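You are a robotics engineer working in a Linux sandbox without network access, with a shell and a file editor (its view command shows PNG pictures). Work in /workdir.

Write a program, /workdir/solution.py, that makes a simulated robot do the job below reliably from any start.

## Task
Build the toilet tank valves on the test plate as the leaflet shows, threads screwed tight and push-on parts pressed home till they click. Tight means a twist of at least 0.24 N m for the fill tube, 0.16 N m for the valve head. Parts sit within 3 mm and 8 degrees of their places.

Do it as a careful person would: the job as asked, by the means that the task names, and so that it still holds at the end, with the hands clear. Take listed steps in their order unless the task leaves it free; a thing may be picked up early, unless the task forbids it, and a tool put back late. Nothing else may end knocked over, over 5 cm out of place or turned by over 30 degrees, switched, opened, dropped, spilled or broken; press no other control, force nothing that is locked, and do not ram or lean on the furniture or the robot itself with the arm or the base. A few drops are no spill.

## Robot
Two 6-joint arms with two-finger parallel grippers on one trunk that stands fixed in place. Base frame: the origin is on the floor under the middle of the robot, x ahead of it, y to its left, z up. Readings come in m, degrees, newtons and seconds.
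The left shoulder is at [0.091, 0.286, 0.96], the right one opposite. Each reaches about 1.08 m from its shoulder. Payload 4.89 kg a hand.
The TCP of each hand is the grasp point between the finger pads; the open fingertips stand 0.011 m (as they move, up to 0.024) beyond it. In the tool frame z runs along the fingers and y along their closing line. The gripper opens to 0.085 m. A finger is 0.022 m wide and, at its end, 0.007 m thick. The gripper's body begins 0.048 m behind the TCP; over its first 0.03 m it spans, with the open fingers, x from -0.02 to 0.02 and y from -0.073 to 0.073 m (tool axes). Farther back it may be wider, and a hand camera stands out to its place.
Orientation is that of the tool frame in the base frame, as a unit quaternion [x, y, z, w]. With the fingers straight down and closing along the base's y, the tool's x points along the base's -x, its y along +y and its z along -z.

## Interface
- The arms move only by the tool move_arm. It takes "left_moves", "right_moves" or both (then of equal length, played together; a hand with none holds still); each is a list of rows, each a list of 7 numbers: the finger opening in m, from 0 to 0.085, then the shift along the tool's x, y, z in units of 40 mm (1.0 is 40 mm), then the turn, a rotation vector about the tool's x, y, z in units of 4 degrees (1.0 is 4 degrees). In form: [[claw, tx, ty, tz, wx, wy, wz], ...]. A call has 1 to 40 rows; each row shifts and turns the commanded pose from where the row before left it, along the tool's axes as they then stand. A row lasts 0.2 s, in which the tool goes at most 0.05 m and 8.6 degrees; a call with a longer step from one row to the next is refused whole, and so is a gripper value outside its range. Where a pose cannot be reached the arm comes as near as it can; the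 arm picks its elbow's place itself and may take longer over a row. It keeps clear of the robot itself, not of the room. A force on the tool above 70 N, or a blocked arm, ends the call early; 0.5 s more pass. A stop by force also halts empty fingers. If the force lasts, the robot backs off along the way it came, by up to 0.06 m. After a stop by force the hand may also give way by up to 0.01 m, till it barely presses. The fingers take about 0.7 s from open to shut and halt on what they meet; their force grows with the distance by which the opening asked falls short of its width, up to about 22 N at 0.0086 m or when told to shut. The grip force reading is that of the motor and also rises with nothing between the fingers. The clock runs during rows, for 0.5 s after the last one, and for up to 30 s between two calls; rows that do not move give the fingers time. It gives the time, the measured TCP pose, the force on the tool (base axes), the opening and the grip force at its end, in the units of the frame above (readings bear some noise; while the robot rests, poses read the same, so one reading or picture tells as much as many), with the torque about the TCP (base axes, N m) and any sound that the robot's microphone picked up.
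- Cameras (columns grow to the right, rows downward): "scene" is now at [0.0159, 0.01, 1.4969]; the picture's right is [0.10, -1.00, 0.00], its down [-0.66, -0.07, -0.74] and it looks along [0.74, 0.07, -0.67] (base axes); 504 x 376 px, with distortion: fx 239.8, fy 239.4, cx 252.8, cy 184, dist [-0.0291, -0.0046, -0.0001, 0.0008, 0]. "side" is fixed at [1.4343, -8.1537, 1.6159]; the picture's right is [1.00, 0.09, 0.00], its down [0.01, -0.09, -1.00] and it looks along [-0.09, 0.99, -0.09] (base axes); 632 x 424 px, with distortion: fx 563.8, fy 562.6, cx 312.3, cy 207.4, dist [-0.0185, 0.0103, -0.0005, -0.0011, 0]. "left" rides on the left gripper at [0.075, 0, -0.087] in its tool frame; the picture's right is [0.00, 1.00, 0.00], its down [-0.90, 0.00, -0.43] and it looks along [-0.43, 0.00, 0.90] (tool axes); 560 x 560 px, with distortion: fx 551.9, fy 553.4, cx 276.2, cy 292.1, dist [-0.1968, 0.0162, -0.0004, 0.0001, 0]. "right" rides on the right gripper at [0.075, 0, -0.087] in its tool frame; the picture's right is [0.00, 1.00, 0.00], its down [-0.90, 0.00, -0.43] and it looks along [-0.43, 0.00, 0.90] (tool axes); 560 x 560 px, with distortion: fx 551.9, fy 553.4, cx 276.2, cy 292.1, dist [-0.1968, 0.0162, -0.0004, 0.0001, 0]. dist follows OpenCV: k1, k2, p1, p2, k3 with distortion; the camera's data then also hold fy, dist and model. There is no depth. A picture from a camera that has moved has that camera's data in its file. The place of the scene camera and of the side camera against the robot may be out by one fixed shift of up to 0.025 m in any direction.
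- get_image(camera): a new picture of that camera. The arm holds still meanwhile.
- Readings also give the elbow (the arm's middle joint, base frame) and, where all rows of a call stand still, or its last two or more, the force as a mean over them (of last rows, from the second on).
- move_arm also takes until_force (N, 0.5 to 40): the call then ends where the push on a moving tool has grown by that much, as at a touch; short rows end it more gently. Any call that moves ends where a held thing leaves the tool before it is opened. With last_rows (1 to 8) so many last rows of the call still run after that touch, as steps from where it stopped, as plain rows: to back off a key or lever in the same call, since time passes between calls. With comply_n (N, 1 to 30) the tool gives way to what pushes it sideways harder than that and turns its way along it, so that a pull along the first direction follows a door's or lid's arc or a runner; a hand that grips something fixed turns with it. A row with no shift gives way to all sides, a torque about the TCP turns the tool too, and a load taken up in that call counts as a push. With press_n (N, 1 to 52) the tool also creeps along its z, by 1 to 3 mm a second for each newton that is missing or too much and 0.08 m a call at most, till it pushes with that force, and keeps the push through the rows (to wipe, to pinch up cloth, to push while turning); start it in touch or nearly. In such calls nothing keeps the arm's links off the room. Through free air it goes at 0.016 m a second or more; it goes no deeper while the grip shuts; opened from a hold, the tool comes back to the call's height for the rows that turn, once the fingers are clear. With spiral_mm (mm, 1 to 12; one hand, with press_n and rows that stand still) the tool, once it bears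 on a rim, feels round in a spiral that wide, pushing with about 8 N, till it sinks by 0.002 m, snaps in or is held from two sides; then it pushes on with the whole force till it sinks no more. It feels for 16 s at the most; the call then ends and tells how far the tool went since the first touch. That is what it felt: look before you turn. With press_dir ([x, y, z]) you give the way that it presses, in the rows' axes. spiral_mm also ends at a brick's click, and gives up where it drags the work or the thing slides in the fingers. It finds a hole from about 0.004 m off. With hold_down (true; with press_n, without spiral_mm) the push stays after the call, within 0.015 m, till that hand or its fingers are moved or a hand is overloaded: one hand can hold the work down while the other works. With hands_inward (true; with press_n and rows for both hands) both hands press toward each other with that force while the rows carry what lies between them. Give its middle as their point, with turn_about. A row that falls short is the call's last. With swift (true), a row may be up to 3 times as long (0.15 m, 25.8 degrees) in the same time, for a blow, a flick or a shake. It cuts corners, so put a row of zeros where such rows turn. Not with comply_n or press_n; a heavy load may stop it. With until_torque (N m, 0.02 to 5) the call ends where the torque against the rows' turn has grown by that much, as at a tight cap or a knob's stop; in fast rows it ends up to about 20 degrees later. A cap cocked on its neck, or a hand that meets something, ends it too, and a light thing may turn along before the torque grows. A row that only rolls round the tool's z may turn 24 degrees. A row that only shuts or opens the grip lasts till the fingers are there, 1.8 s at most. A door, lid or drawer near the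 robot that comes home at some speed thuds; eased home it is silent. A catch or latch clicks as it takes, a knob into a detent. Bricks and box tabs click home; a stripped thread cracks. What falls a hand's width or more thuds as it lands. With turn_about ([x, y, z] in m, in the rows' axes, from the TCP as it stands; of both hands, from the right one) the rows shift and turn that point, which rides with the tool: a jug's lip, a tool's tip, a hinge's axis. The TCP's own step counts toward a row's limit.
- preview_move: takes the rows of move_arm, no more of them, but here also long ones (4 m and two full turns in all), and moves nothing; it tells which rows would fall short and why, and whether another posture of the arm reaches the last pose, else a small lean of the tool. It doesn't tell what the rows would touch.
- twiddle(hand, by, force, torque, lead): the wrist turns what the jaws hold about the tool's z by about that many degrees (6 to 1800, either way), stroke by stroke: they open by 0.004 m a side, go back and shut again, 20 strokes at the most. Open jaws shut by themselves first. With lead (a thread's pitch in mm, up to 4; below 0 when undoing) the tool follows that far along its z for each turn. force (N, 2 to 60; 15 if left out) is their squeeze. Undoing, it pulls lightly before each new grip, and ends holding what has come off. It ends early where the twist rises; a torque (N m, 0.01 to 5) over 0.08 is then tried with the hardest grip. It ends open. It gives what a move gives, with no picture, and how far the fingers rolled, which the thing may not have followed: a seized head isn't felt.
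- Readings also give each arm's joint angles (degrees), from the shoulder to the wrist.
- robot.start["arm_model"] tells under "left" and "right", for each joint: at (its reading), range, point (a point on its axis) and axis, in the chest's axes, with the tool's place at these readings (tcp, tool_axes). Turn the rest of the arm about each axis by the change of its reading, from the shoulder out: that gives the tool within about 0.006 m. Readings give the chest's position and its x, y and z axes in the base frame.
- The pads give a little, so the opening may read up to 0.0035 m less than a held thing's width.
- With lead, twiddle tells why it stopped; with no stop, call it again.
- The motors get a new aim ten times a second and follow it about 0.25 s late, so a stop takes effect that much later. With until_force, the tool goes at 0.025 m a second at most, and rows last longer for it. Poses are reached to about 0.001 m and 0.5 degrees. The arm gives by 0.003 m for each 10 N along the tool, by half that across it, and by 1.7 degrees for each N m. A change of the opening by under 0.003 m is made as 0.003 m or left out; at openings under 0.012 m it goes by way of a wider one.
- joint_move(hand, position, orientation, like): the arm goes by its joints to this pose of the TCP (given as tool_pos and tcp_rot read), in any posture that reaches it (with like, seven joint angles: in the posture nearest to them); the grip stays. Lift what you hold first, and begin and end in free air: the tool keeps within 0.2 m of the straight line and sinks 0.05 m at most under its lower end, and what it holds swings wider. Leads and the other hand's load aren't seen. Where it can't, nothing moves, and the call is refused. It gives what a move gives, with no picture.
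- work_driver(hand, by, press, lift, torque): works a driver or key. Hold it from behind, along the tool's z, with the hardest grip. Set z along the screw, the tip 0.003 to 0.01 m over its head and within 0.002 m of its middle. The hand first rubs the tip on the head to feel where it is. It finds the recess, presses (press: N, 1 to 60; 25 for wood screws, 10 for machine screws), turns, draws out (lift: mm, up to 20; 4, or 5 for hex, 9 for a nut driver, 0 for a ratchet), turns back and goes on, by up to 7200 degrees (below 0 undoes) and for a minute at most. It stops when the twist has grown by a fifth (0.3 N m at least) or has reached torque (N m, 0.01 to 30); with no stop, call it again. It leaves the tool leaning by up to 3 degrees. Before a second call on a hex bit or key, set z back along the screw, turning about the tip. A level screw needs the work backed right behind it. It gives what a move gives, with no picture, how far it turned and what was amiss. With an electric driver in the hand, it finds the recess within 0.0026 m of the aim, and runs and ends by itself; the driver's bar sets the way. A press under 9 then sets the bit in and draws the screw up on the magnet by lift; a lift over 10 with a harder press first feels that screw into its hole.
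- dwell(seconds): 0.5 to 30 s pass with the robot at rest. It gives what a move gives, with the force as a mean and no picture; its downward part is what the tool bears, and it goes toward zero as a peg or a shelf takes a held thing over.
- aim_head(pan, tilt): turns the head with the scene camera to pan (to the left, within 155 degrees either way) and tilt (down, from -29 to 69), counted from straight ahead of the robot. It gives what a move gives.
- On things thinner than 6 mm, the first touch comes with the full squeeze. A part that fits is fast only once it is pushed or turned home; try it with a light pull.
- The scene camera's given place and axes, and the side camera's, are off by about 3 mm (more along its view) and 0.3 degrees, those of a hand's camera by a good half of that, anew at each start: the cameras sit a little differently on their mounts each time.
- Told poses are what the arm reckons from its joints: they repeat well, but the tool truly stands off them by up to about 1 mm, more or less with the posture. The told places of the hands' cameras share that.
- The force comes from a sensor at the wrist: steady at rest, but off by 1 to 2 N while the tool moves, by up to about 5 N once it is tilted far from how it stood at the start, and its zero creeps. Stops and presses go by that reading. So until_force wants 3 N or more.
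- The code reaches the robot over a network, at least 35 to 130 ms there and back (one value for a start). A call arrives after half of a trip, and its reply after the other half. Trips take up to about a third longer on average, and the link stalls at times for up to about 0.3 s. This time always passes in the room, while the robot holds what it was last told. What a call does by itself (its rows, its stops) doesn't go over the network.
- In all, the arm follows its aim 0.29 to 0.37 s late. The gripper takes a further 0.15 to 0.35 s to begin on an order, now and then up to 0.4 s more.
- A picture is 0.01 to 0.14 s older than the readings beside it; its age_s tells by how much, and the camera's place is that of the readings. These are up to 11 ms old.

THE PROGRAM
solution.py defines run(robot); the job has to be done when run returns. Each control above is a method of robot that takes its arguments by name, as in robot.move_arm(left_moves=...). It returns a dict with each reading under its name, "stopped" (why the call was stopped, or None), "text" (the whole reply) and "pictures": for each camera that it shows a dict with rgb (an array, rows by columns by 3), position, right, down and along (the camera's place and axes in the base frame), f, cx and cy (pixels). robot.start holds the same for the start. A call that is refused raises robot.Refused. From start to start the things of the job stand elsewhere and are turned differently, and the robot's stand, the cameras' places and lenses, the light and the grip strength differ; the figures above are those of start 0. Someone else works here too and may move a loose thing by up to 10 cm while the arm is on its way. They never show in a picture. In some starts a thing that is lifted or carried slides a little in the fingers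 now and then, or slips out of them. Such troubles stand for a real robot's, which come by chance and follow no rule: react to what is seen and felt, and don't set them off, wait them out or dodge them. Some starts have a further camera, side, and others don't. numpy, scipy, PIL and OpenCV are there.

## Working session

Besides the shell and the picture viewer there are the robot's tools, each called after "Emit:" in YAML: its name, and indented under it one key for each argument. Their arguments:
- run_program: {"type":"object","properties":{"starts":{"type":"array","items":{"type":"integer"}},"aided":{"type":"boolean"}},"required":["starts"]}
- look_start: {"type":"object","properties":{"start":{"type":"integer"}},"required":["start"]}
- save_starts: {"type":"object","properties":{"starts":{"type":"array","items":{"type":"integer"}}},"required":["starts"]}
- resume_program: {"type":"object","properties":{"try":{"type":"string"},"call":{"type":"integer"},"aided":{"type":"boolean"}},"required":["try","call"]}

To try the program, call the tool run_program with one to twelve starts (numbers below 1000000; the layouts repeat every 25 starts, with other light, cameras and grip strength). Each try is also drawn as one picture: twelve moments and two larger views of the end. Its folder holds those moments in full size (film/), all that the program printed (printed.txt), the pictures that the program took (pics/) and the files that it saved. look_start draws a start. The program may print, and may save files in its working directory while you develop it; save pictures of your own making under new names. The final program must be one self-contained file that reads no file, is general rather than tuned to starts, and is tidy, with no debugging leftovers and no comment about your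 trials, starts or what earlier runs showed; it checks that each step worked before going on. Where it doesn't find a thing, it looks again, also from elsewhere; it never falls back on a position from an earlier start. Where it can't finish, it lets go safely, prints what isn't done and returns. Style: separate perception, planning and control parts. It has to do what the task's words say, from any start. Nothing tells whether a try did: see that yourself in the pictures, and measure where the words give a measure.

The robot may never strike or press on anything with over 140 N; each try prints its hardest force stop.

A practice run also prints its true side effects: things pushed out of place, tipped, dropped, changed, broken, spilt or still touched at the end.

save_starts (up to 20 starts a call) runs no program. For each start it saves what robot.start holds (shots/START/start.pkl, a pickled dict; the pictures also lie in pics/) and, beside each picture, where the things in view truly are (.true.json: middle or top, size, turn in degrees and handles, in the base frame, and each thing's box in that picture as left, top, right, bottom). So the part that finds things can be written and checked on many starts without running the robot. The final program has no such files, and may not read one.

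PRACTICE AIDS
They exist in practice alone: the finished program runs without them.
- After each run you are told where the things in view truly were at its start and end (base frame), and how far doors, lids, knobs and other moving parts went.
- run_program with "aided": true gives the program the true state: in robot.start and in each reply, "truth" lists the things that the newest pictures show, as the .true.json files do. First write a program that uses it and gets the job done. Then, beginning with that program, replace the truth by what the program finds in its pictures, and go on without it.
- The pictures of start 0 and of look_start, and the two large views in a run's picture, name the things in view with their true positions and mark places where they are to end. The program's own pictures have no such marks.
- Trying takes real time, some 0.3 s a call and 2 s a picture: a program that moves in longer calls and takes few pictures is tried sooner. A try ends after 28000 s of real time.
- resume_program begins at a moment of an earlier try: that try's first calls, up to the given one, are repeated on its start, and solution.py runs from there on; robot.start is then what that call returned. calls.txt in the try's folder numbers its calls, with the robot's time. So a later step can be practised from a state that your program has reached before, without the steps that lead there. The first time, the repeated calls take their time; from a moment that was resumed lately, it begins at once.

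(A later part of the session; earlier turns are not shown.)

```bash
cd /workdir; cat src/30_planning.py
```

```text
# ======================================================================================
# Planning
# ======================================================================================

ROW_SHIFT, ROW_TURN = 0.036, 7.5
SLACKS = (0.016, 0.010, 0.006)      # how much wider than a part the fingers open, from roomy to cramped places
TIGHT_GAP = 0.0035                  # least room around the hand at a roomy place
TRAVEL_GAP = 0.022                  # room to keep while it travels
CRUISE = 0.135                      # with the TCP this high over the bench, the fingers clear all loose parts


def tool_axes(heading, tilt):
    """Fingers down, closing across the heading, tilted towards it; the camera trails behind."""
    heading, tilt = np.broadcast_arrays(np.asarray(heading, float), np.radians(tilt))
    z = level(heading) * np.sin(tilt)[..., None] - UP * np.cos(tilt)[..., None]
    y = level(heading + 90)
    return np.stack([np.cross(y, z), y, z], -1)


class Kinematics:
    """One arm in closed form, elbow up. The left arm is worked out as a mirrored right one."""
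    LEAST_BEND = 11.0
    WRIST_RANGE = 171.0

    def __init__(self, start, side):
        model = start["arm_model"][side]
        joints, axes = np.array(model["point"]), np.array(model["axis"])
        self.mirror = np.diag([1.0, -1.0 if side == "left" else 1.0, 1.0])
        self.base = self.mirror @ (joints[0] + start["chest position"])

        def apart(a, b, axis):
            return float(np.linalg.norm(np.cross(b - a, axis)))

        self.upper = apart(joints[1], joints[3], axes[1])
        self.fore = apart(joints[3], joints[4], axes[1])
        self.offset = abs((joints[5] - joints[0]) @ axes[1])
        self.wrist = abs((joints[6] - joints[5]) @ axes[5])
        self.hand = abs((model["tcp"] - joints[5]) @ axes[6])
        self.span = np.sqrt(self.upper ** 2 + self.fore ** 2
                            + 2 * self.upper * self.fore * np.cos(np.radians(self.LEAST_BEND)))

    @property
    def shoulder(self):
        return self.mirror @ self.base

    def _wrist(self, origin, axes):
        axes = self.mirror @ axes @ self.mirror
        centre = origin @ self.mirror - self.base - self.hand * axes[..., 2]
        distance = np.maximum(np.hypot(centre[..., 0], centre[..., 1]), self.offset)
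        swing = heading_of(centre) - np.degrees(np.arcsin(self.offset / distance))
        link = unit(np.cross(axes[..., 2], level(swing + 90)))
        root = centre - self.wrist * link
        return axes, swing, link, (root * level(swing)).sum(-1), root[..., 2]

    def joints(self, origin, axes):
        """Swing, shoulder, elbow, wrist pitch, wrist yaw and roll for tool poses, and which are usable."""
        axes, swing, link, out, up = self._wrist(origin, axes)
        cosine = (out ** 2 + up ** 2 - self.upper ** 2 - self.fore ** 2) / (2 * self.upper * self.fore)
        elbow = np.arccos(np.clip(cosine, -1, 1))
        shoulder = np.arctan2(out, up) - np.arctan2(self.fore * np.sin(elbow),
                                                    self.upper + self.fore * np.cos(elbow))
        pitch = np.arctan2(-link[..., 2], (link * level(swing)).sum(-1))
        yaw = np.arccos(np.clip(-(axes[..., 2] * level(swing + 90)).sum(-1), -1, 1))
        roll = np.arctan2((axes[..., 1] * link).sum(-1), -(axes[..., 0] * link).sum(-1))
        q = np.concatenate([swing[..., None], np.degrees(np.stack([shoulder, elbow, pitch, yaw, roll], -1))], -1)
        usable = ((q[..., 2] > self.LEAST_BEND - 0.5) & (q[..., 2] < 140) & (abs(q[..., 3]) < 88)
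                  & (abs(q[..., 4] - 90) < 62) & (abs(q[..., 5]) < self.WRIST_RANGE))
        return q, usable

    def _chain(self, q):
        out, across = level(q[..., 0]), level(q[..., 0] + 90)
        shoulder, elbow, pitch = (np.radians(q[..., i, None]) for i in (1, 2, 3))
        bend = self.base + self.upper * (out * np.sin(shoulder) + UP * np.cos(shoulder))
        end = bend + self.fore * (out * np.sin(shoulder + elbow) + UP * np.cos(shoulder + elbow))
        return bend, end, across, out * np.cos(pitch) - UP * np.sin(pitch)

    def tool(self, q):
        """The tool's origins and axes for joint angles."""
        _, end, across, link = self._chain(q)
        yaw, roll = np.radians(q[..., 4, None]), np.radians(q[..., 5, None])
        z = np.cross(across, link) * np.sin(yaw) - across * np.cos(yaw)
        x = np.cross(link, z) * np.sin(roll) - link * np.cos(roll)
        origin = end + self.offset * across + self.wrist * link + self.hand * z
        return origin @ self.mirror, self.mirror @ np.stack([x, np.cross(z, x), z], -1) @ self.mirror

    def spheres(self, q):
        """Centres and radii of spheres that cover the forearm and the wrist."""
        bend, end, across, link = self._chain(q)
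        centres = [bend + (end - bend) * share for share in np.linspace(0, 1, 9)]
        centres += [end + across * by for by in (-0.02, 0.045, 0.09)]
        centres += [end + across * self.offset + link * by for by in (-0.02, 0.02, 0.06)]
        return np.stack(centres, -2) @ self.mirror, np.array([0.064] + [0.046] * (len(centres) - 1))

    def within_reach(self, tool):
        """The tool pose, drawn in towards the shoulder as far as it has to be."""
        for _ in range(3):
            _, swing, _, out, up = self._wrist(tool.origin, tool.axes)
            excess = out - np.sqrt(max((self.span - 0.001) ** 2 - up ** 2, 0.01))
            if excess <= 0:
                break
            tool = tool.shifted(-excess * level(swing) @ self.mirror)
        return tool


def hand_spheres(opening):
    """Rows of x, y, z, radius (tool frame) for the finger ends, and for the rest of the hand."""
    inner, end = opening / 2, fingertip(opening)
    knee = -0.072 - 0.014 * (opening / WIDEST) ** 2
    fingers, body = [], [(0.080, 0, -0.0955, 0.021), (0.055, 0, -0.110, 0.009)]
    for y in (-1, 1):
        fingers += [(x, y * (inner + 0.0035), end - 0.004, 0.004) for x in (-0.0075, 0, 0.0075)]
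        for x in (-1, 1):
            fingers += [(x * 0.005, y * (inner + 0.0068), end - back, 0.0068) for back in (0.012, 0.023, 0.034)]
            body += [(x * 0.005, y * (inner + out), end - 0.046, 0.0095) for out in (0.010, 0.023)]
            body += [(x * 0.011, y * (inner + 0.021) / 2, (end - 0.121) / 2, 0.007),
                     (x * 0.010, y * 0.010, -0.058, 0.011), (-0.043, y * 0.008, -0.0985 + x * 0.009, 0.015)]
        body += [(0, y * ((1 - share) * (inner + 0.025) + share * 0.063),
                  (1 - share) * (end - 0.048) + share * knee, 0.009) for share in (0.33, 0.67, 1)]
        body.append((0, y * 0.022, -0.080, 0.021))
    body += [(*(0.028 * level(heading)[:2]), -0.107, 0.011) for heading in np.arange(0.0, 360, 40)]
    body += [(0, 0, -back, 0.041) for back in (0.135, 0.16, 0.185, 0.21, 0.24, 0.27)]
    return np.array(fingers), np.array(body)


def part_spheres(part, pose):
    """Rows of x, y, z, radius that outline a part."""
    ring = level(np.arange(0.0, 360, 45)) @ turn_between(UP, pose.axis).T
    points = [pose.at(height) + radius * ring for radius, low, high in part.solid.sections
              for height in np.linspace(low, high, 2 + int((high - low) / 0.025))]
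    return np.pad(np.concatenate(points), ((0, 0), (0, 1)), constant_values=0.002)


def prism(centre, top, radius=0.0, half=(0.0, 0.0), along=(1.0, 0.0)):
    """An obstacle that stands on the floor: a rectangle, widened by a radius, up to a height."""
    return (centre[0], centre[1], along[0], along[1], half[0], half[1], radius, top)


def solid_prisms(solid, pose):
    if abs(pose.axis[2]) > 0.9:
        return [prism(pose.at(high), max(pose.at(low)[2], pose.at(high)[2]), radius)
                for radius, low, high in solid.sections]
    return [prism(pose.at((low + high) / 2), max(pose.at(low)[2], pose.at(high)[2]) + radius,
                  half=((high - low) / 2, radius), along=unit(pose.axis[:2])) for radius, low, high in solid.sections]


def obstacles(world):
    """All that a hand may hit, as lists of prisms by name."""
    def box(frame, at, half):
        centre = frame.outer(at)
        return prism(centre, centre[2], half=half, along=frame.axes[:2, 0])

    found = {"bench": [box(world.plate, [np.mean(BENCH_X), 0, -PLATE_HEIGHT], (np.ptp(BENCH_X) / 2, 1.5))],
             "wall": [box(world.plate, [0, WALL_Y + 0.5, 1.0], (2.0, 0.5))],
             "plate": [box(world.plate, [0, 0, 0], PLATE_HALF),
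                       box(world.plate, [0, 0, 0.005 - PLATE_HEIGHT], FLANGE_HALF)]}
    for name, solid in STATION_SOLID.items():
        found[name] = solid_prisms(solid, world.station(name))
    if world.rack is not None:
        found["rack"] = [box(world.rack, [0, 0, RACK_HEIGHT], RACK_HALF)]
        for y in PEG_Y:
            found["rack"] += solid_prisms(PEG, Pose(world.rack.outer([0, y, RACK_HEIGHT])))
    if world.leaflet is not None:
        slope = LEAFLET_SIZE[1] * np.array([np.sin(np.radians(LEAFLET_LEAN)), 0, np.cos(np.radians(LEAFLET_LEAN))])
        found["leaflet"] = [box(world.leaflet, [share * slope[0] + 0.1, 0, (share + 0.2) * slope[2]],
                                (0.1, LEAFLET_SIZE[0] / 2)) for share in np.arange(0, 0.9, 0.2)]
    if not world.surveyed:
        found["unknown"] = [box(world.plate, [np.mean(BENCH_X), 0, 0.13], (np.ptp(BENCH_X) / 2, 1.5)),
                            box(world.plate, [0.4, 0, 0.25], (0.25, 1.5))]
    for part, pose in world.poses.items():
        found[part.name] = solid_prisms(part.solid, pose)
    return found


def prism_table(named, without=()):
    return np.array([row for name, rows in named.items() if name not in without for row in rows])


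def gaps(centres, radii, table):
    """The least distance between each set of spheres (last but one axis) and the prisms."""
    least = np.full(centres.shape[:-1], np.inf)
    for x, y, cos, sin, half_x, half_y, radius, top in table:
        dx, dy = centres[..., 0] - x, centres[..., 1] - y
        beside = np.hypot(np.maximum(abs(dx * cos + dy * sin) - half_x, 0),
                          np.maximum(abs(dy * cos - dx * sin) - half_y, 0)) - radius
        least = np.minimum(least, np.hypot(np.maximum(beside, 0), np.maximum(centres[..., 2] - top, 0)))
    return (least - radii).min(-1)


@dataclass(frozen=True)
class Grasp:
    """The point of a part's axis at this height lies at x across the pads, depth from their end."""
    tilt: float
    height: float
    across: float
    depth: float
    cost: float

    def hold(self, part):
        """The part's pose in the tool's frame."""
        axis = UP @ tool_axes(0, self.tilt)
        return Pose(np.array([self.across, 0, fingertip(part.width) - self.depth]) - self.height * axis, axis)


def grasps(part, way, fitting=True):
    """Ways to take a part by its sides as it rests; for `fitting`, the fingers stay clear of its seat."""
    tall = part.band[0] > 0.02
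    if way == "inverted":
        return [Grasp(grasp.tilt + 180, part.height - grasp.height, grasp.across, grasp.depth, 0.0)
                for grasp in grasps(part, "upright", False)]
    if tall and way == "upright":
        return [Grasp(tilt, height, 0.0, 0.012, abs(tilt) / 60 + 0.1 * (height != part.band[1]))
                for tilt in (0, 5, -5, *range(10, 61, 10), *range(-10, -61, -10), 45, -45) for height in part.band]
    if tall:
        heights = part.band if fitting or not part.slender else np.arange(0.035, part.height - 0.012, 0.015)
        pads = ((0.0, 0.006, 0.0), (0.0, 0.003, 1.0), (0.005, 0.002, 1.2), (-0.005, 0.002, 1.2))
        return [Grasp(tilt, height, across, depth, cost + (abs(tilt) / 60 + 0.1 * (height != part.band[1]) if fitting
                                                           else 10 * abs(height - part.height / 2)))
                for tilt in range(-110, 111, 10) for height in heights for across, depth, cost in pads]
    found = [Grasp(tilt, np.mean(part.band), 0.0, 0.006, 0.0) for tilt in (-90, 90) if way == "lying" and not fitting]
    for tilt in (0, 4, -4, 8, -8, 13, -13, 20, -20, 27, -27, -35, -42, -50, -58):
        across = 0.006 * np.clip(tilt / 20, -1, 1)
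        height = part.sunk * fitting + 0.0015 + (PAD_HALF - abs(across)) * np.sin(np.radians(abs(tilt)))
        if part.band[1] - height > 0.0034:
            found.append(Grasp(tilt, height, across, 0.0, abs(tilt) / 30))
    return found


def open_width(part, slack=SLACKS[0]):
    return min(part.width + slack, WIDEST)


def tool_for(hold, pose, near):
    """The tool pose that puts a held part at a pose, with its axes as close to `near` as can be."""
    axes = turn_between(near @ hold.axis, pose.axis) @ near
    return Frame(pose.base - axes @ hold.base, axes)


@dataclass
class Transfer:
    """One carry: which hand takes the part how, with what opening and axes, and to which spot (None: its place)."""
    side: str
    grasp: Grasp
    opening: float
    axes: np.ndarray
    spot: Pose
    cost: float


class Planner:
    """Chooses grasps, viewpoints and paths that the arms reach and that touch nothing."""
    HEADINGS = np.arange(0.0, 360, 6)
    SWING_ASIDE = {"left": 27, "right": 50}     # for an arm at rest; the left one has a wall beside it

    def __init__(self, start):
        self.arms = {side: Kinematics(start, side) for side in SIDES}
        self.world = None
        between = np.mean([start[side + "_tool_pos"] for side in SIDES], 0)
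        self.ahead = 0.82 * level(heading_of(between)) + (between[2] - 0.3) * UP

    def search_targets(self):
        """Where to look for the plate: below and beyond the hands as they began, then farther and farther off."""
        return [self.ahead[2] * UP + reach * level(heading_of(self.ahead) + aside) for reach, aside in (
            (0.82, 0), (0.82, -15), (0.82, 15), (0.65, 0), (1.0, 0), (0.75, -32), (0.75, 28), (0.6, -20), (0.6, 20))]

    def survey_targets(self):
        """Points of the bench whose pictures together cover it."""
        return [self.world.plate.outer([x, y, -PLATE_HEIGHT]) for y in (0.40, 0.04, -0.32) for x in (-0.09, 0.15)]

    def room(self, side, origins, axes, opening, beside=(), load=None):
        """Joint angles of tool poses and the room around the arm; negative where it can't go.

        The finger ends may come close to the obstacles named in `beside`.
        """
        arm = self.arms[side]
        q, usable = arm.joints(origins, axes)
        room = np.where(usable, 1.0, -1.0)
        if usable.any():
            named = dict(obstacles(self.world) if self.world else {}, arm=[self._resting_arm(SIDES[side == "left"])])
            fingers, body = hand_spheres(opening)
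            if load is not None:
                fingers = np.concatenate([fingers, load])

            def placed(spheres):
                return origins[usable][:, None] + spheres[:, :3] @ axes[usable].swapaxes(-1, -2)

            room[usable] = np.minimum.reduce([gaps(placed(fingers), fingers[:, 3], prism_table(named, beside)),
                                              gaps(placed(body), body[:, 3], prism_table(named)),
                                              gaps(*arm.spheres(q[usable]), prism_table(named))])
        return q, room

    def supports(self, part):
        """What the fingers come close to when they fit a part."""
        return ("plate", part.station, part.name,
                *(other.name for other in self.world.fitted if other.station == part.station))

    def handlings(self, side, part, pose, holds, rise, beside, slack=SLACKS[0]):
        """For each hold, the least cost of having the part at a pose and `rise` above, and the tool's axes."""
        arm = self.arms[side]
        spin = turn_between(UP, pose.axis) @ rotation(np.radians(self.HEADINGS)[:, None] * UP)
        axes = np.array([spin @ turn_between(tool_axes(0, 0) @ hold.axis, UP) @ tool_axes(0, 0) for hold in holds])
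        origins = pose.base - np.einsum("ghij,gj->ghi", axes, np.array([hold.base for hold in holds]))
        opening = open_width(part, slack)
        q_high, usable = arm.joints(origins + rise * UP, axes)
        corners = np.array([(x, y * (opening / 2 + 0.007), fingertip(part.width))
                            for x in (-PAD_HALF, PAD_HALF) for y in (-1, 1)])
        usable &= origins[..., 2] + (axes[..., 2, :] @ corners.T).min(-1) > self.world.bench_z + 0.0005
        usable &= abs(axes[..., 2, 1]) < 0.5
        q, room = np.zeros_like(q_high), np.zeros(usable.shape)
        q[usable], room[usable] = self.room(side, origins[usable], axes[usable], opening, ("bench", *beside))
        cost = (3 * np.clip(1 - room / 0.016, 0, 1) ** 2 + 0.8 * np.clip(1 - q_high[..., 2] / 28, 0, 1)
                + 0.15 * abs(q[..., 5]) / 180 + np.clip((abs(q[..., 5]) - 155) / 30, 0, 1) + 6 * abs(axes[..., 2, 1]))
        cost[room < TIGHT_GAP * slack / SLACKS[0]] = np.inf
        return cost.min(1), axes[np.arange(len(holds)), cost.argmin(1)]

    def takes(self, part, pose, holds, slack=SLACKS[0]):
        """For each hand, the handlings of a part at a pose."""
        beside = self.supports(part) if self.world.on_seat(part, pose) else (part.name,)
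        return {side: self.handlings(side, part, pose, holds, 0.025, beside, slack) for side in SIDES}

    def fits(self, part, holds, slack=SLACKS[0]):
        """For each hand, the handlings of a part at its place."""
        return {side: self.handlings(side, part, self.world.place_of(part), holds, part.entry - part.home + 0.008,
                                     self.supports(part), slack) for side in SIDES}

    def transfer(self, part):
        """The next carry of a part: to its place if one grasp does that well, else to a handier spot."""
        choices = []
        for slack in SLACKS:
            choices.append(self._transfer(part, slack))
            choices[-1].cost += 60 * (SLACKS[0] - slack)
            if choices[-1].cost < 4:
                break
        best = min(choices, key=lambda transfer: transfer.cost)
        if not np.isfinite(best.cost):
            raise OutOfReach("no hand has room to take it")
        return best

    def _transfer(self, part, slack):
        def holds(options):
            return [grasp.hold(part) for grasp in options]

        def cheapest(options, takes, puts, spot):
            costs = {side: takes[side][0] + puts[side][0] + [grasp.cost for grasp in options] for side in SIDES}
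            side = min(SIDES, key=lambda side: costs[side].min())
            i = int(costs[side].argmin())
            return Transfer(side, options[i], open_width(part, slack), takes[side][1][i], spot, costs[side][i])

        @lru_cache(maxsize=None)
        def fitting(way):
            options = grasps(part, way)
            return options, self.fits(part, holds(options))

        def direct(start, slack=SLACKS[0]):
            options, fits = fitting(start.way)
            return cheapest(options, self.takes(part, start, holds(options), slack), fits, None)

        pose = self.world.poses[part]
        best = direct(pose, slack)
        if best.cost < 2.5:
            return best
        loose = grasps(part, pose.way, fitting=False)
        takes = self.takes(part, pose, holds(loose), slack)
        ways = ["upright"] if pose.way == "upright" else ["lying"] if part.slender else ["upright", "lying"]
        for spot in chain.from_iterable(self.free_spots(part, way) for way in ways):
            handy = np.flatnonzero(np.isfinite(np.minimum(takes["left"][0], takes["right"][0])))
            if not len(handy):
                break
            options = [loose[i] for i in handy]
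            relay = cheapest(options, {side: [rows[handy] for rows in takes[side]] for side in SIDES},
                             self.takes(part, spot, holds(options)), spot)
            relay.cost = 0.5 * relay.cost + 1.5
            if relay.cost < best.cost:
                relay.cost += direct(spot).cost
                best = min(best, relay, key=lambda transfer: transfer.cost)
        return best

    def placing(self, side, part, hold, spot=None):
        """The tool's axes and the opening to let go with, for putting a held part at a spot or else at its place."""
        for slack in SLACKS:
            cost, axes = (self.takes(part, spot, [hold], slack) if spot else self.fits(part, [hold], slack))[side]
            if np.isfinite(cost[0]):
                return axes[0], open_width(part, slack)
        raise OutOfReach("the hand has no room to put it there")

    def spare_spot(self, side, part, hold):
        """A free spot where a part can be put down as it is held."""
        for way in ("lying", "upright") if part.slender else ("upright", "lying", "inverted"):
            for spot in self.free_spots(part, way):
                if np.isfinite(self.takes(part, spot, [hold])[side][0][0]):
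                    return spot
        raise OutOfReach("there is no room to put it down")

    def free_spots(self, part, way):
        """Roomy places on the bench, in easy reach, where a part can rest in a way."""
        world = self.world
        x, y = np.meshgrid(np.arange(BENCH_X[0] + 0.07, 0.0, 0.02), np.arange(-0.40, 0.50, 0.02))
        spots = world.plate.outer(np.stack([x.ravel(), y.ravel(), np.full(x.size, -PLATE_HEIGHT)], -1))
        far = np.sort([np.linalg.norm((spots - arm.shoulder)[:, :2], axis=1) for arm in self.arms.values()], 0)
        awkward = np.maximum(far[0] - 0.8, 0) + 0.3 * np.maximum(far[1] - 0.85, 0)
        table = prism_table(obstacles(world), ("bench", part.name))
        height, axes = part.solid.stance(way, np.arange(0.0, 360, 45))
        found = []
        for axis in axes:
            points = spots[:, None] + np.linspace(-0.5, 0.5, 5)[:, None] * part.height * axis * (1, 1, 0)
            room = np.minimum(gaps(points, part.radius, table), world.plate.inner(points)[..., 0].min(1) - BENCH_X[0])
            score = np.where(room > 0.02, np.minimum(room, 0.06) - 0.3 * awkward, -np.inf)
            for _ in range(2 if way == "lying" else 8):
                best = spots[score.argmax()]
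                if np.isfinite(score.max()):
                    found.append(Pose(best + height * UP - part.height / 2 * axis, axis))
                score[np.linalg.norm(spots - best, axis=1) < (0.2 if way == "lying" else 0.07)] = -np.inf
        return found

    def _climb(self, side, tool, height):
        steps = int(np.ceil(max(height - tool.origin[2], 0) / 0.02))
        return [tool] + [self.arms[side].within_reach(tool.shifted(UP * (height - tool.origin[2]) * i / steps))
                         for i in range(1, steps + 1)]

    def _swing(self, side, start, goal):
        arm = self.arms[side]
        first, last = (arm.joints(tool.origin, tool.axes)[0] for tool in (start, goal))
        count = 2
        while True:
            origins, axes = arm.tool(np.linspace(first, last, count))
            turns = Rotation.from_matrix(axes[:-1].swapaxes(1, 2) @ axes[1:]).magnitude()
            excess = max(np.linalg.norm(np.diff(origins, axis=0), axis=1).max() / ROW_SHIFT,
                         np.degrees(turns.max()) / ROW_TURN)
            if excess <= 1:
                return [start] + [Frame(*pose) for pose in zip(origins[1:-1], axes[1:-1])] + [goal]
            count = max(count + 1, int(count * excess * 0.8))

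    def path(self, side, start, goal, opening, load=None):
        """Tool poses from start to goal: up and across by the joints, and the last stretch down.

        A load is carried as low as there is room; an empty hand stays over all loose parts.
        """
        def room(tools):
            origins, axes = np.array([tool.origin for tool in tools]), np.array([tool.axes for tool in tools])
            return self.room(side, origins, axes, opening, load=load)[1]

        ends = room([start, goal])
        cruise = -np.inf if self.world is None else self.world.bench_z + CRUISE
        low = max(min(start.origin[2], goal.origin[2]), cruise if load is None else -np.inf)
        best, best_shortfall = None, np.inf
        for height in (low, *np.arange(low + 0.04, 1.30, 0.04)):
            up, down = self._climb(side, start, height), self._climb(side, goal, height)
            across = self._swing(side, up[-1], down[-1])
            shortfall = max(TRAVEL_GAP - room(across[1:] if ends[0] < -0.5 else across).min(),
                            *(5 * (min(TIGHT_GAP, end - 0.001) - room(leg).min())
                              for leg, end in zip((up, down), ends)))
            if shortfall < best_shortfall:
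                best, best_shortfall = (up[1:] + across[1:], down[-2::-1]), shortfall
            if shortfall <= 0:
                break
        if best_shortfall > TRAVEL_GAP - TIGHT_GAP:
            raise OutOfReach("no free way for the %s hand" % side)
        way, descent = best
        high = sum(tool.origin[2] > max(cruise, goal.origin[2] + 0.05) for tool in descent)
        return way + descent[:high], descent[high:]

    def viewpoints(self, side, target, distance, pitch=25.0, ignore=()):
        """Costs, tool poses and lines of sight for looking at a point from about that far and that obliquely."""
        headings, pitches, distances = (grid.ravel() for grid in np.meshgrid(
            np.arange(0.0, 360, 12), np.arange(5.0, 56, 10), distance * np.array([0.85, 1.0, 1.2, 1.45])))
        sights = tool_axes(headings, pitches)[..., 2]
        axes = tool_axes(headings, pitches - CAMERA_PITCH + 4)
        origins = target - distances[:, None] * sights - axes @ CAMERA_AT
        q, room = self.room(side, origins, axes, WIDEST)
        cost = (abs(pitches - pitch) / 25 + 3 * abs(np.log(distances / distance)) + abs(q[:, 5]) / 150
                + 0.5 * np.clip(1 - q[:, 2] / 35, 0, 1))
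        if self.world is not None:
            rays = target - sights[:, None] * np.linspace(0.04, 0.25, 15)[:, None]
            clear = gaps(rays, 0.0, prism_table(obstacles(self.world), ("bench", "unknown", *ignore)))
            cost += 3 * np.clip(1 - clear / 0.03, 0, 1)
        cost[room < TRAVEL_GAP] = np.inf
        return cost, origins, axes, sights

    def viewpoint(self, target, distance, pitch=25.0, sides=SIDES, busy=None, unlike=(), ignore=()):
        """The hand and tool pose for a look; the `busy` hand is preferred, and sights `unlike` some."""
        choices = []
        for side in sides:
            cost, origins, axes, sights = self.viewpoints(side, target, distance, pitch, ignore)
            cost += 0.8 * (side != busy) + np.linalg.norm(target - self.arms[side].shoulder)
            for sight in unlike:
                cost += 4 * np.clip(1 - np.linalg.norm(sights - sight, axis=1) / 0.6, 0, 1)
            i = int(cost.argmin())
            choices.append((cost[i], side, Frame(origins[i], axes[i])))
        cost, side, tool = min(choices, key=lambda choice: choice[0])
        if not np.isfinite(cost):
            raise OutOfReach("no hand can look there")
        return side, tool

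    def resting(self, side):
        """Where a hand waits, high and out of the other's way."""
        arm = self.arms[side]
        swing = heading_of(arm.mirror @ (self.ahead - arm.shoulder)) - self.SWING_ASIDE[side]
        return Frame(*arm.tool(np.array([swing, -14.0, 102.0, 0.0, 90.0, 0.0])))

    def _resting_arm(self, side):
        shoulder, tool = self.arms[side].shoulder, self.resting(side).origin
        along = (tool - shoulder)[:2]
        return prism((shoulder + tool) / 2, 1.6, 0.09, (np.linalg.norm(along) / 2, 0.0), unit(along))

    def from_above(self, tips, opening):
        """The hand and the most upright tool pose that bring the fingertips to a point."""
        for lean in np.arange(0.0, 12.1, 0.5):
            for side in sorted(SIDES, key=lambda side: np.linalg.norm(tips - self.arms[side].shoulder)):
                arm = self.arms[side]
                axes = tool_axes(heading_of(tips - arm.shoulder), lean)
                tool = Frame(tips - axes[:, 2] * fingertip(opening), axes)
                if arm.joints(tool.origin + 0.003 * UP, axes)[1]:
                    return side, tool
        raise OutOfReach("no hand reaches it from above")
```

```bash
cd /workdir; cat src/40_control.py src/50_job.py
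```

```text
# ======================================================================================
# Control
# ======================================================================================

class Hand:
    """One hand: turns tool poses into rows, and keeps its readings and what it holds."""

    def __init__(self, robot, side, planner):
        self.robot, self.side, self.planner = robot, side, planner
        self.reading = robot.start
        self.opening = WIDEST               # the opening asked for
        self.mount = None                   # its camera's true place in the frame of the told one
        self.offset = np.zeros(3)           # what its told places lack to agree with the other hand's
        self.part = self.hold = None        # what it holds, and that part's pose in the tool's frame
        self.clicked = False                # whether a click was heard since this was last cleared

    @property
    def tool(self):
        return Frame(self.reading[self.side + "_tool_pos"] + self.offset,
                     Rotation.from_quat(self.reading[self.side + "_tcp_rot"]).as_matrix())

    @property
    def width(self):
        return self.reading[self.side + "_width"]

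    def grips(self, part):
        """Whether the fingers bear on something as wide as a part."""
        return (self.reading[self.side + "_gripper_force"] > 2
                and part.width - 0.010 < self.width < 2 * part.radius + 0.004)

    def _call(self, control, **arguments):
        """Calls a control of the robot and tells why it was stopped, if it was."""
        try:
            self.reading = getattr(self.robot, control)(**arguments)
        except self.robot.Refused as refusal:
            raise Trouble("the robot refused a move: %s" % refusal) from None
        self.clicked |= bool(re.search(r"heard:.*(snap|click)", self.reading["text"]))
        return self.reading["stopped"]

    def _rows(self, start, goal, step):
        turn = Rotation.from_matrix(start.axes.T @ goal.axes).as_rotvec()
        count = int(np.ceil(max(np.linalg.norm(goal.origin - start.origin) / step,
                                np.degrees(np.linalg.norm(turn)) / 8, 1)))
        shift = start.inner(goal.origin) / count
        return [[float(value) for value in (self.opening, *shift @ rotation(turn * i / count) / 0.04,
                                            *np.degrees(turn) / count / 4)] for i in range(count)]

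    def follow(self, legs, wait=0, **options):
        """Goes straight from one to the next of (tool pose, length of a row), then waits some rows."""
        poses = [self.tool] + [goal for goal, _ in legs]
        rows = [row for start, (goal, step) in zip(poses, legs) for row in self._rows(start, goal, step)]
        rows += [[float(self.opening)] + [0.0] * 6] * wait
        for first in range(0, len(rows), 40):
            stopped = self._call("move_arm", **{self.side + "_moves": rows[first:first + 40]}, **options)
            if stopped:
                return stopped
        return None

    def line(self, goal, step=0.01, **options):
        return self.follow([(goal, step)], **options)

    def travel(self, goal, within=0.012):
        """Goes to a tool pose by a free way, and feels its way down the last stretch."""
        load = None if self.part is None else part_spheres(self.part, self.hold)
        for _ in range(3):
            way, descent = self.planner.path(self.side, self.tool, goal, max(self.width, self.opening), load)
            stopped = self.follow([(tool, 0.04) for tool in way], wait=1)
            if descent and not stopped:
                stopped = self.follow([(tool, 0.04) for tool in descent], until_force=8)
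            if self.part is not None and not self.grips(self.part):
                raise Trouble("it left the fingers")
            if self.blocked(stopped):
                raise Trouble("the %s hand met something: %s" % (self.side, stopped))
            if not stopped and np.linalg.norm(self.tool.origin - goal.origin) < within:
                return
        raise OutOfReach("the %s hand fell short of where it was sent" % self.side)

    @staticmethod
    def blocked(stopped):
        """Whether a call was stopped by something in the way; a soft part that works in the fingers also stops it."""
        return bool(stopped) and "left the tool" not in stopped

    def rise(self, by, step=0.012, **options):
        return self.line(self.planner.arms[self.side].within_reach(self.tool.shifted(by * UP)), step, **options)

    def grip(self, opening):
        self.opening = opening
        if self.follow([], wait=1):
            self.follow([], wait=4)

    def release(self, opening):
        self.grip(opening)
        self.part = self.hold = None

    def press(self, force, rows=5, **options):
        """Pushes straight down with a force."""
        return self.follow([], wait=rows, press_n=force, press_dir=[float(v) for v in -UP @ self.tool.axes], **options)

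    def feel_for_seat(self):
        """Feels round with the held part; tells whether it ended between the walls of a seat."""
        return "held from two sides" in (self.press(8, spiral_mm=5) or "")

    def twiddle(self, by, torque, lead):
        """Turns what is between the jaws; tells whether the twist rose to the torque."""
        stopped = self._call("twiddle", hand=self.side, by=by, force=20, torque=torque, lead=lead)
        self.opening = min(self.width, WIDEST)
        return "rose to the torque" in (stopped or "")

    def view(self, picture=None):
        picture = picture or self.robot.get_image(camera=self.side)["pictures"][self.side]
        return View(dict(picture, position=picture["position"] + self.offset), self.tool, self.width, self.mount)



# ======================================================================================
# The job
# ======================================================================================

ATTEMPTS = 10               # carries that one part may take
THREAD_PITCH = 2            # mm
THREAD_LENGTH = 0.006       # a part rests this much over its place before it is screwed down


class Job:
    """Finds the things, then fetches, fits and checks one part after the other."""

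    def __init__(self, robot):
        self.planner = Planner(robot.start)
        self.hands = {side: Hand(robot, side, self.planner) for side in SIDES}
        self.first_views = [hand.view(robot.start["pictures"][side]) for side, hand in self.hands.items()]
        self.busy = None
        self.world = None
        self.attempts = Counter()
        self.doubted = None     # the pose at which a part last failed to show from right above

    # ---- looking

    def use(self, side):
        """A hand to work with; the other one gets out of its way."""
        for other in self.hands.values():
            if other.side != side:
                self.park(other)
        self.busy = self.hands[side]
        return self.busy

    def park(self, hand):
        rest = self.planner.resting(hand.side)
        if np.linalg.norm(hand.tool.origin - rest.origin) > 0.015:
            hand.travel(rest)

    def look(self, target, distance, earlier=(), **wishes):
        """A view of a point, from another direction than the earlier views."""
        side, tool = self.planner.viewpoint(target, distance, busy=self.busy and self.busy.side,
                                            unlike=[view.camera.axes[:, 2] for view in earlier], **wishes)
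        hand = self.use(side)
        hand.opening = WIDEST
        hand.travel(tool, within=0.06)
        return hand.view()

    def looks(self, targets, distance, **wishes):
        """Views of those points that a hand can look at, one by one."""
        for target in targets:
            try:
                yield self.look(target, distance, **wishes)
            except OutOfReach:
                continue

    def find_fixture(self):
        """Finds the plate: beyond doubt in one view, or at the same place in two."""
        hunches = []
        for view in chain(self.first_views, self.looks(self.planner.search_targets(), 0.52)):
            plate, score = find_plate(view)
            if score > CLEAR or score > SEEN and any(
                    np.linalg.norm(plate.origin - other.origin) < 0.03 for other in hunches):
                self.world = self.planner.world = World(plate)
                return
            if score > FAINT:
                hunches.append(plate)
        raise Trouble("the test plate was not found")

    def calibrate(self, side):
        """From views all round: the plate as a hand has it, and how the camera sits on that hand."""
        plate, views = self.world.plate, []
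        while len(views) < 7:
            views.append(self.look(plate.origin, 0.27, views, sides=(side,), ignore=("plate", *STATION_Y)))
            if len(views) == 1:
                closer, score = find_plate(views[0])
                if score > SEEN and np.linalg.norm(closer.origin - plate.origin) < 0.05:
                    plate = closer
            if len(views) >= 4:
                plate, mount, score = calibrate(views, plate)
                if score > (CLEAR if len(views) < 7 else SEEN):
                    return plate, mount
        raise Trouble("the %s camera does not show the plate clearly" % side)

    def survey(self):
        """Finds the plate, brings both hands' cameras into agreement on it, and charts the bench."""
        self.find_fixture()
        world, left, right = self.world, self.hands["left"], self.hands["right"]
        world.plate, right.mount = self.calibrate("right")
        plate, left.mount = self.calibrate("left")
        left.offset = world.plate.origin - plate.origin
        views = list(self.looks(self.planner.survey_targets(), 0.46))
        world.leaflet = find_leaflet(views, world.plate)
        if world.leaflet is None:
            views += self.looks(self.planner.survey_targets(), 0.46, pitch=45)
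            world.leaflet = find_leaflet(views, world.plate)
        doubtful = chart(views, world)
        world.rack, world.surveyed = find_rack(world), True
        for part, hunches in doubtful.items():
            with suppress(Missing):
                self.find(part, chain(hunches, self.guesses(part, world.plate.origin)))
        world.rack = world.rack or find_rack(world)

    def guesses(self, part, near):
        """Poses that a part may have: the one it had, then what shows around a point, then all over the bench."""
        world = self.world
        if part in world.poses:
            yield world.poses[part]
        targets = [near] + sorted(self.planner.survey_targets(), key=lambda at: np.linalg.norm(at - near))
        for pitch, distance in ((15, 0.40), (40, 0.36)):
            for view in self.looks(targets, distance, pitch=pitch):
                found = ranked(part, poses_of(search(part, [view], world, anyhow=True)), [view], world)[:2]
                if showing([view], part, world.place_of(part)):
                    found.append(seated_pose(part, [view], world))
                for sighting in sorted(found, key=lambda sighting: -sighting.score):
                    if sighting.score > (FAINT if pitch < 40 else HUNCH):
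                        if sighting.pose.way != ("lying" if part is FILL_TUBE else "upright"):
                            world.fallen.add(part)
                        yield sighting.pose

    def confirm(self, part, pose):
        """The close views that show a loose part for sure at or near a pose; none if it is not there."""
        world, tried, views = self.world, [], []
        world.poses[part], wary = pose, part in world.fallen or self.attempts[part] != 1
        with suppress(OutOfReach):
            while len(views) < 3 and len(tried) - len(views) < 2:
                tried.append(self.look(part.middle(pose), 0.27, tried, ignore=(part.name,)))
                notice(tried[-1], world, [other for other in LEAFLET_ORDER
                                          if other not in (part, *world.fitted, *world.fallen)])
                sighting = locate(part, pose, views + tried[-1:], world)
                if sighting.score > FAINT:
                    views.append(tried[-1])
                    pose = world.poses[part] = sighting.pose
                    if sighting.score > SEEN and (len(views) > 1 or sighting.score > CLEAR and not wary):
                        return views
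        del world.poses[part]
        return []

    def find(self, part, guesses):
        """Follows up guesses until a part is seen for sure, and gives the close views of it."""
        for pose in guesses:
            views = self.confirm(part, pose)
            if views:
                return views
        raise Missing("it was not found")

    # ---- handling

    def check_hold(self, hand):
        """Makes sure that the hand still has its part, and measures how the part sits in the fingers."""
        if not hand.grips(hand.part):
            raise Trouble("it left the fingers")
        sighting = held_pose(hand.part, hand.hold, hand.view())
        if sighting.score < FAINT:
            raise Trouble("it does not sit in the fingers as it should")
        hand.hold = sighting.pose

    def approach(self, hand, part, transfer, views):
        """Goes over a part and sees that it is still there; gives the tool pose to grasp it."""
        world, hold = self.world, transfer.grasp.hold(part)
        pose, cover = world.poses[part], others(world, part)

        def over(by):
            tool = tool_for(hold, pose, transfer.axes)
            return self.planner.arms[hand.side].within_reach(tool.shifted((part.top(pose) + by - tool.origin[2]) * UP))

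        hand.opening = transfer.opening
        hand.travel(over(0.04))
        view = hand.view()
        if showing([view], part, pose) and (self.doubted is None or part.apart(self.doubted, pose) > 0.003):
            sighting = refine(part, pose, [view], cover)
            if sighting.score < FAINT or part.apart(sighting.pose, pose) > 0.004:
                self.doubted = pose
                raise Trouble("it is no longer where it was")
            pose = world.poses[part] = refine(part, pose, views + [view], cover).pose
        hand.line(over(0.03))
        return tool_for(hold, pose, transfer.axes)

    def take(self, part, transfer, views):
        """Grasps a part and lifts it clear."""
        world, hand = self.world, self.use(transfer.side)
        tool = self.approach(hand, part, transfer, views)
        hand.follow([(tool.shifted(0.004 * UP), 0.005), (tool, 0.002)], until_force=6)
        if np.linalg.norm(hand.tool.origin - tool.origin) > 0.004:
            raise Trouble("the fingers met something on their way down")
        hand.grip(part.width - 0.0075 if part.soft else 0.0)
        if not hand.grips(part):
            raise Trouble("the fingers did not close on it")
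        pose, lift = world.poses[part], 0.03
        hold = hand.tool.relate(pose)
        hold.base[1] -= (hold.at(transfer.grasp.height))[1]
        if world.on_seat(part, pose):
            lift = max(lift, world.station(part.station, part.entry + 0.01).base[2] - pose.base[2])
        if hand.blocked(hand.rise(lift, 0.005, until_force=12)):
            raise Trouble("it does not come away")
        hand.part, hand.hold = part, hold
        del world.poses[part]
        self.check_hold(hand)
        return hand

    def bring(self, hand, spot, rise):
        """Carries the held part over a spot (None: its place); gives the tool pose and the opening to let go with."""
        goal = spot or self.world.place_of(hand.part)
        for _ in range(3):
            axes, opening = self.planner.placing(hand.side, hand.part, hand.hold, spot)
            hand.travel(tool_for(hand.hold, goal.raised(rise), axes))
            self.check_hold(hand)
            if angle_between(axes @ hand.hold.axis, goal.axis) < 4:
                return tool_for(hand.hold, goal, axes), opening
        raise Trouble("it keeps turning in the fingers")

    def put_down(self, hand, spot):
        """Sets the held part down on the bench."""
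        part = hand.part
        tool, opening = self.bring(hand, spot, 0.025)
        hand.follow([(tool.shifted(0.004 * UP), 0.005), (tool.shifted(-0.010 * UP), 0.002)], until_force=4)
        if not hand.grips(part):
            raise Trouble("it left the fingers")
        hand.release(opening)
        self.world.poses[part] = spot
        hand.rise(0.06)

    def insert(self, hand):
        """Lowers the held part onto its seat, feeling for the way in where it lands on a rim."""
        part, place = hand.part, self.world.place_of(hand.part)
        rest = THREAD_LENGTH * bool(part.twist)

        def height():
            return hand.tool.carry(hand.hold).base[2] - place.base[2]

        walled = 0
        for attempt in range(4):
            if attempt:
                walled += hand.feel_for_seat()
            legs = [(height() - 0.010, 0.002), (rest + 0.004, 0.005), (rest - 0.008, 0.002)]
            hand.follow([(hand.tool.shifted((to - height()) * UP), step) for to, step in legs
                         if rest - 0.009 < to < height()], until_force=4)
            if not hand.grips(part):
                raise Trouble("it left the fingers")
            if hand.clicked or height() < rest + part.leeway * (2 if walled >= 2 else 1):
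                return
        raise Trouble("it does not go onto its seat")

    def seat(self, hand):
        """Puts the held part on its seat; tells whether it has clicked home there."""
        part, entry = hand.part, hand.part.entry - hand.part.home
        tool, opening = self.bring(hand, None, entry + 0.010)
        hand.line(tool.shifted((entry + 0.005) * UP), 0.004)
        hand.clicked = False
        self.insert(hand)
        for force in (15, 21):
            if part.clicks and not hand.clicked:
                hand.press(force)
        hand.release(opening)
        self.world.poses[part] = self.world.place_of(part).raised(THREAD_LENGTH * bool(part.twist))
        hand.rise(0.05)
        return hand.clicked

    def push_home(self, part):
        """Presses on a part's top with the fingertips till it clicks."""
        opening = 0.014 if part is OVERFLOW else 0.0
        side, tool = self.planner.from_above(self.world.place_of(part).at(part.height + 0.020), opening)
        hand = self.use(side)
        hand.opening = opening
        hand.travel(tool)
        hand.clicked = False
        hand.line(tool.shifted(-0.027 * UP), 0.002, until_force=4)
        for force in (22, 30, 38):
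            if not hand.clicked:
                hand.press(force)
        hand.rise(0.04)
        if not hand.clicked:
            raise Trouble("it did not click")

    def screw(self, part):
        """Turns a part down its thread till the twist has risen to its torque."""
        rest = self.world.place_of(part).raised(THREAD_LENGTH)
        grip = part.band[1] - 0.005 if part.slender else part.band[0] + 0.002
        side, tool = self.planner.from_above(rest.at(grip), part.width)
        hand = self.use(side)
        hand.opening = open_width(part)
        hand.travel(tool)
        hand.line(tool)
        if not any(hand.twiddle(720, part.twist, THREAD_PITCH) for _ in range(3)):
            raise Trouble("it did not come tight")
        hand.rise(0.05)

    def sits(self, part):
        """Looks whether a part sits at its place."""
        world, views, place = self.world, [], self.world.place_of(part)
        while len(views) < 3:
            views.append(self.look(part.middle(place), 0.25, views, pitch=40, ignore=self.planner.supports(part)))
            sighting = max((seated_pose(part, views[first:], world) for first in {0, len(views) - 1}),
                           key=lambda sighting: sighting.score)
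            if sighting.score > (SEEN if len(views) < 3 else FAINT):
                world.poses[part] = sighting.pose
                if np.linalg.norm(sighting.pose.base - place.base) < 0.003:
                    return True
        return False

    def free_hand(self, part):
        """Lets the busy hand put down or let go of a part, and back off."""
        hand, world = self.busy, self.world
        if hand.part is not None and hand.grips(part):
            hand.rise(0.02)
            with suppress(Trouble):
                self.put_down(hand, self.planner.spare_spot(hand.side, part, hand.hold))
                return
        if hand.part is not None:
            world.fallen.add(part)
            if hand.grips(part):
                hand.line(hand.tool.shifted((world.bench_z - hand.tool.origin[2]) * UP), 0.005, until_force=4)
        hand.release(max(hand.opening, open_width(part, SLACKS[1])))
        hand.rise(0.06)

    def carry(self, part, near):
        """Finds a part and takes it one step on: to a handier spot, or to its place, where it is made fast."""
        world, clicked = self.world, False
        views = self.find(part, self.guesses(part, near))
        pose, fallen = world.poses[part], part in world.fallen
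        if part is CAP and fallen and not world.on_seat(part, pose) and not self.sits(VALVE_SEAL):
            world.fallen.add(world.fitted.pop())        # the falling cap has knocked the seal out of its recess
            return
        if not (world.entered(part, pose) and (fallen or part.twist)):
            transfer = self.planner.transfer(part)
            hand = self.take(part, transfer, views)
            if transfer.spot:
                self.put_down(hand, transfer.spot)
                return
            clicked = self.seat(hand)
        world.fallen.discard(part)
        if part.clicks and not clicked:
            self.push_home(part)
        if part.twist:
            self.screw(part)
        if not self.sits(part):
            raise Trouble("it does not sit at its place")
        world.fitted.append(part)

    def build(self):
        """Fits the parts in their order, with new attempts after trouble."""
        world, near = self.world, self.world.plate.origin
        while len(world.fitted) < len(LEAFLET_ORDER):
            part = LEAFLET_ORDER[len(world.fitted)]
            self.attempts[part] += 1
            if self.attempts[part] > ATTEMPTS:
                raise Trouble("the %s could not be fitted" % part.name)
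            try:
                self.carry(part, world.poses[part].base if part in world.poses else near)
            except Missing:
                raise Trouble("the %s was not found" % part.name) from None
            except Trouble as trouble:
                print("%s: %s" % (part.name, trouble))
                near = self.busy.tool.origin * (1, 1, 0) + world.bench_z * UP
                self.free_hand(part)

    def clear_hands(self):
        for hand in sorted(self.hands.values(), key=lambda hand: hand is not self.busy):
            with suppress(Trouble):
                self.park(hand)


def run(robot):
    job = Job(robot)
    try:
        job.survey()
        job.build()
    except Trouble as trouble:
        done = job.world.fitted if job.world else ()
        print("Stopped: %s." % trouble)
        print("Not fitted: %s." % ", ".join(part.name for part in LEAFLET_ORDER if part not in done))
    job.clear_hands()
```

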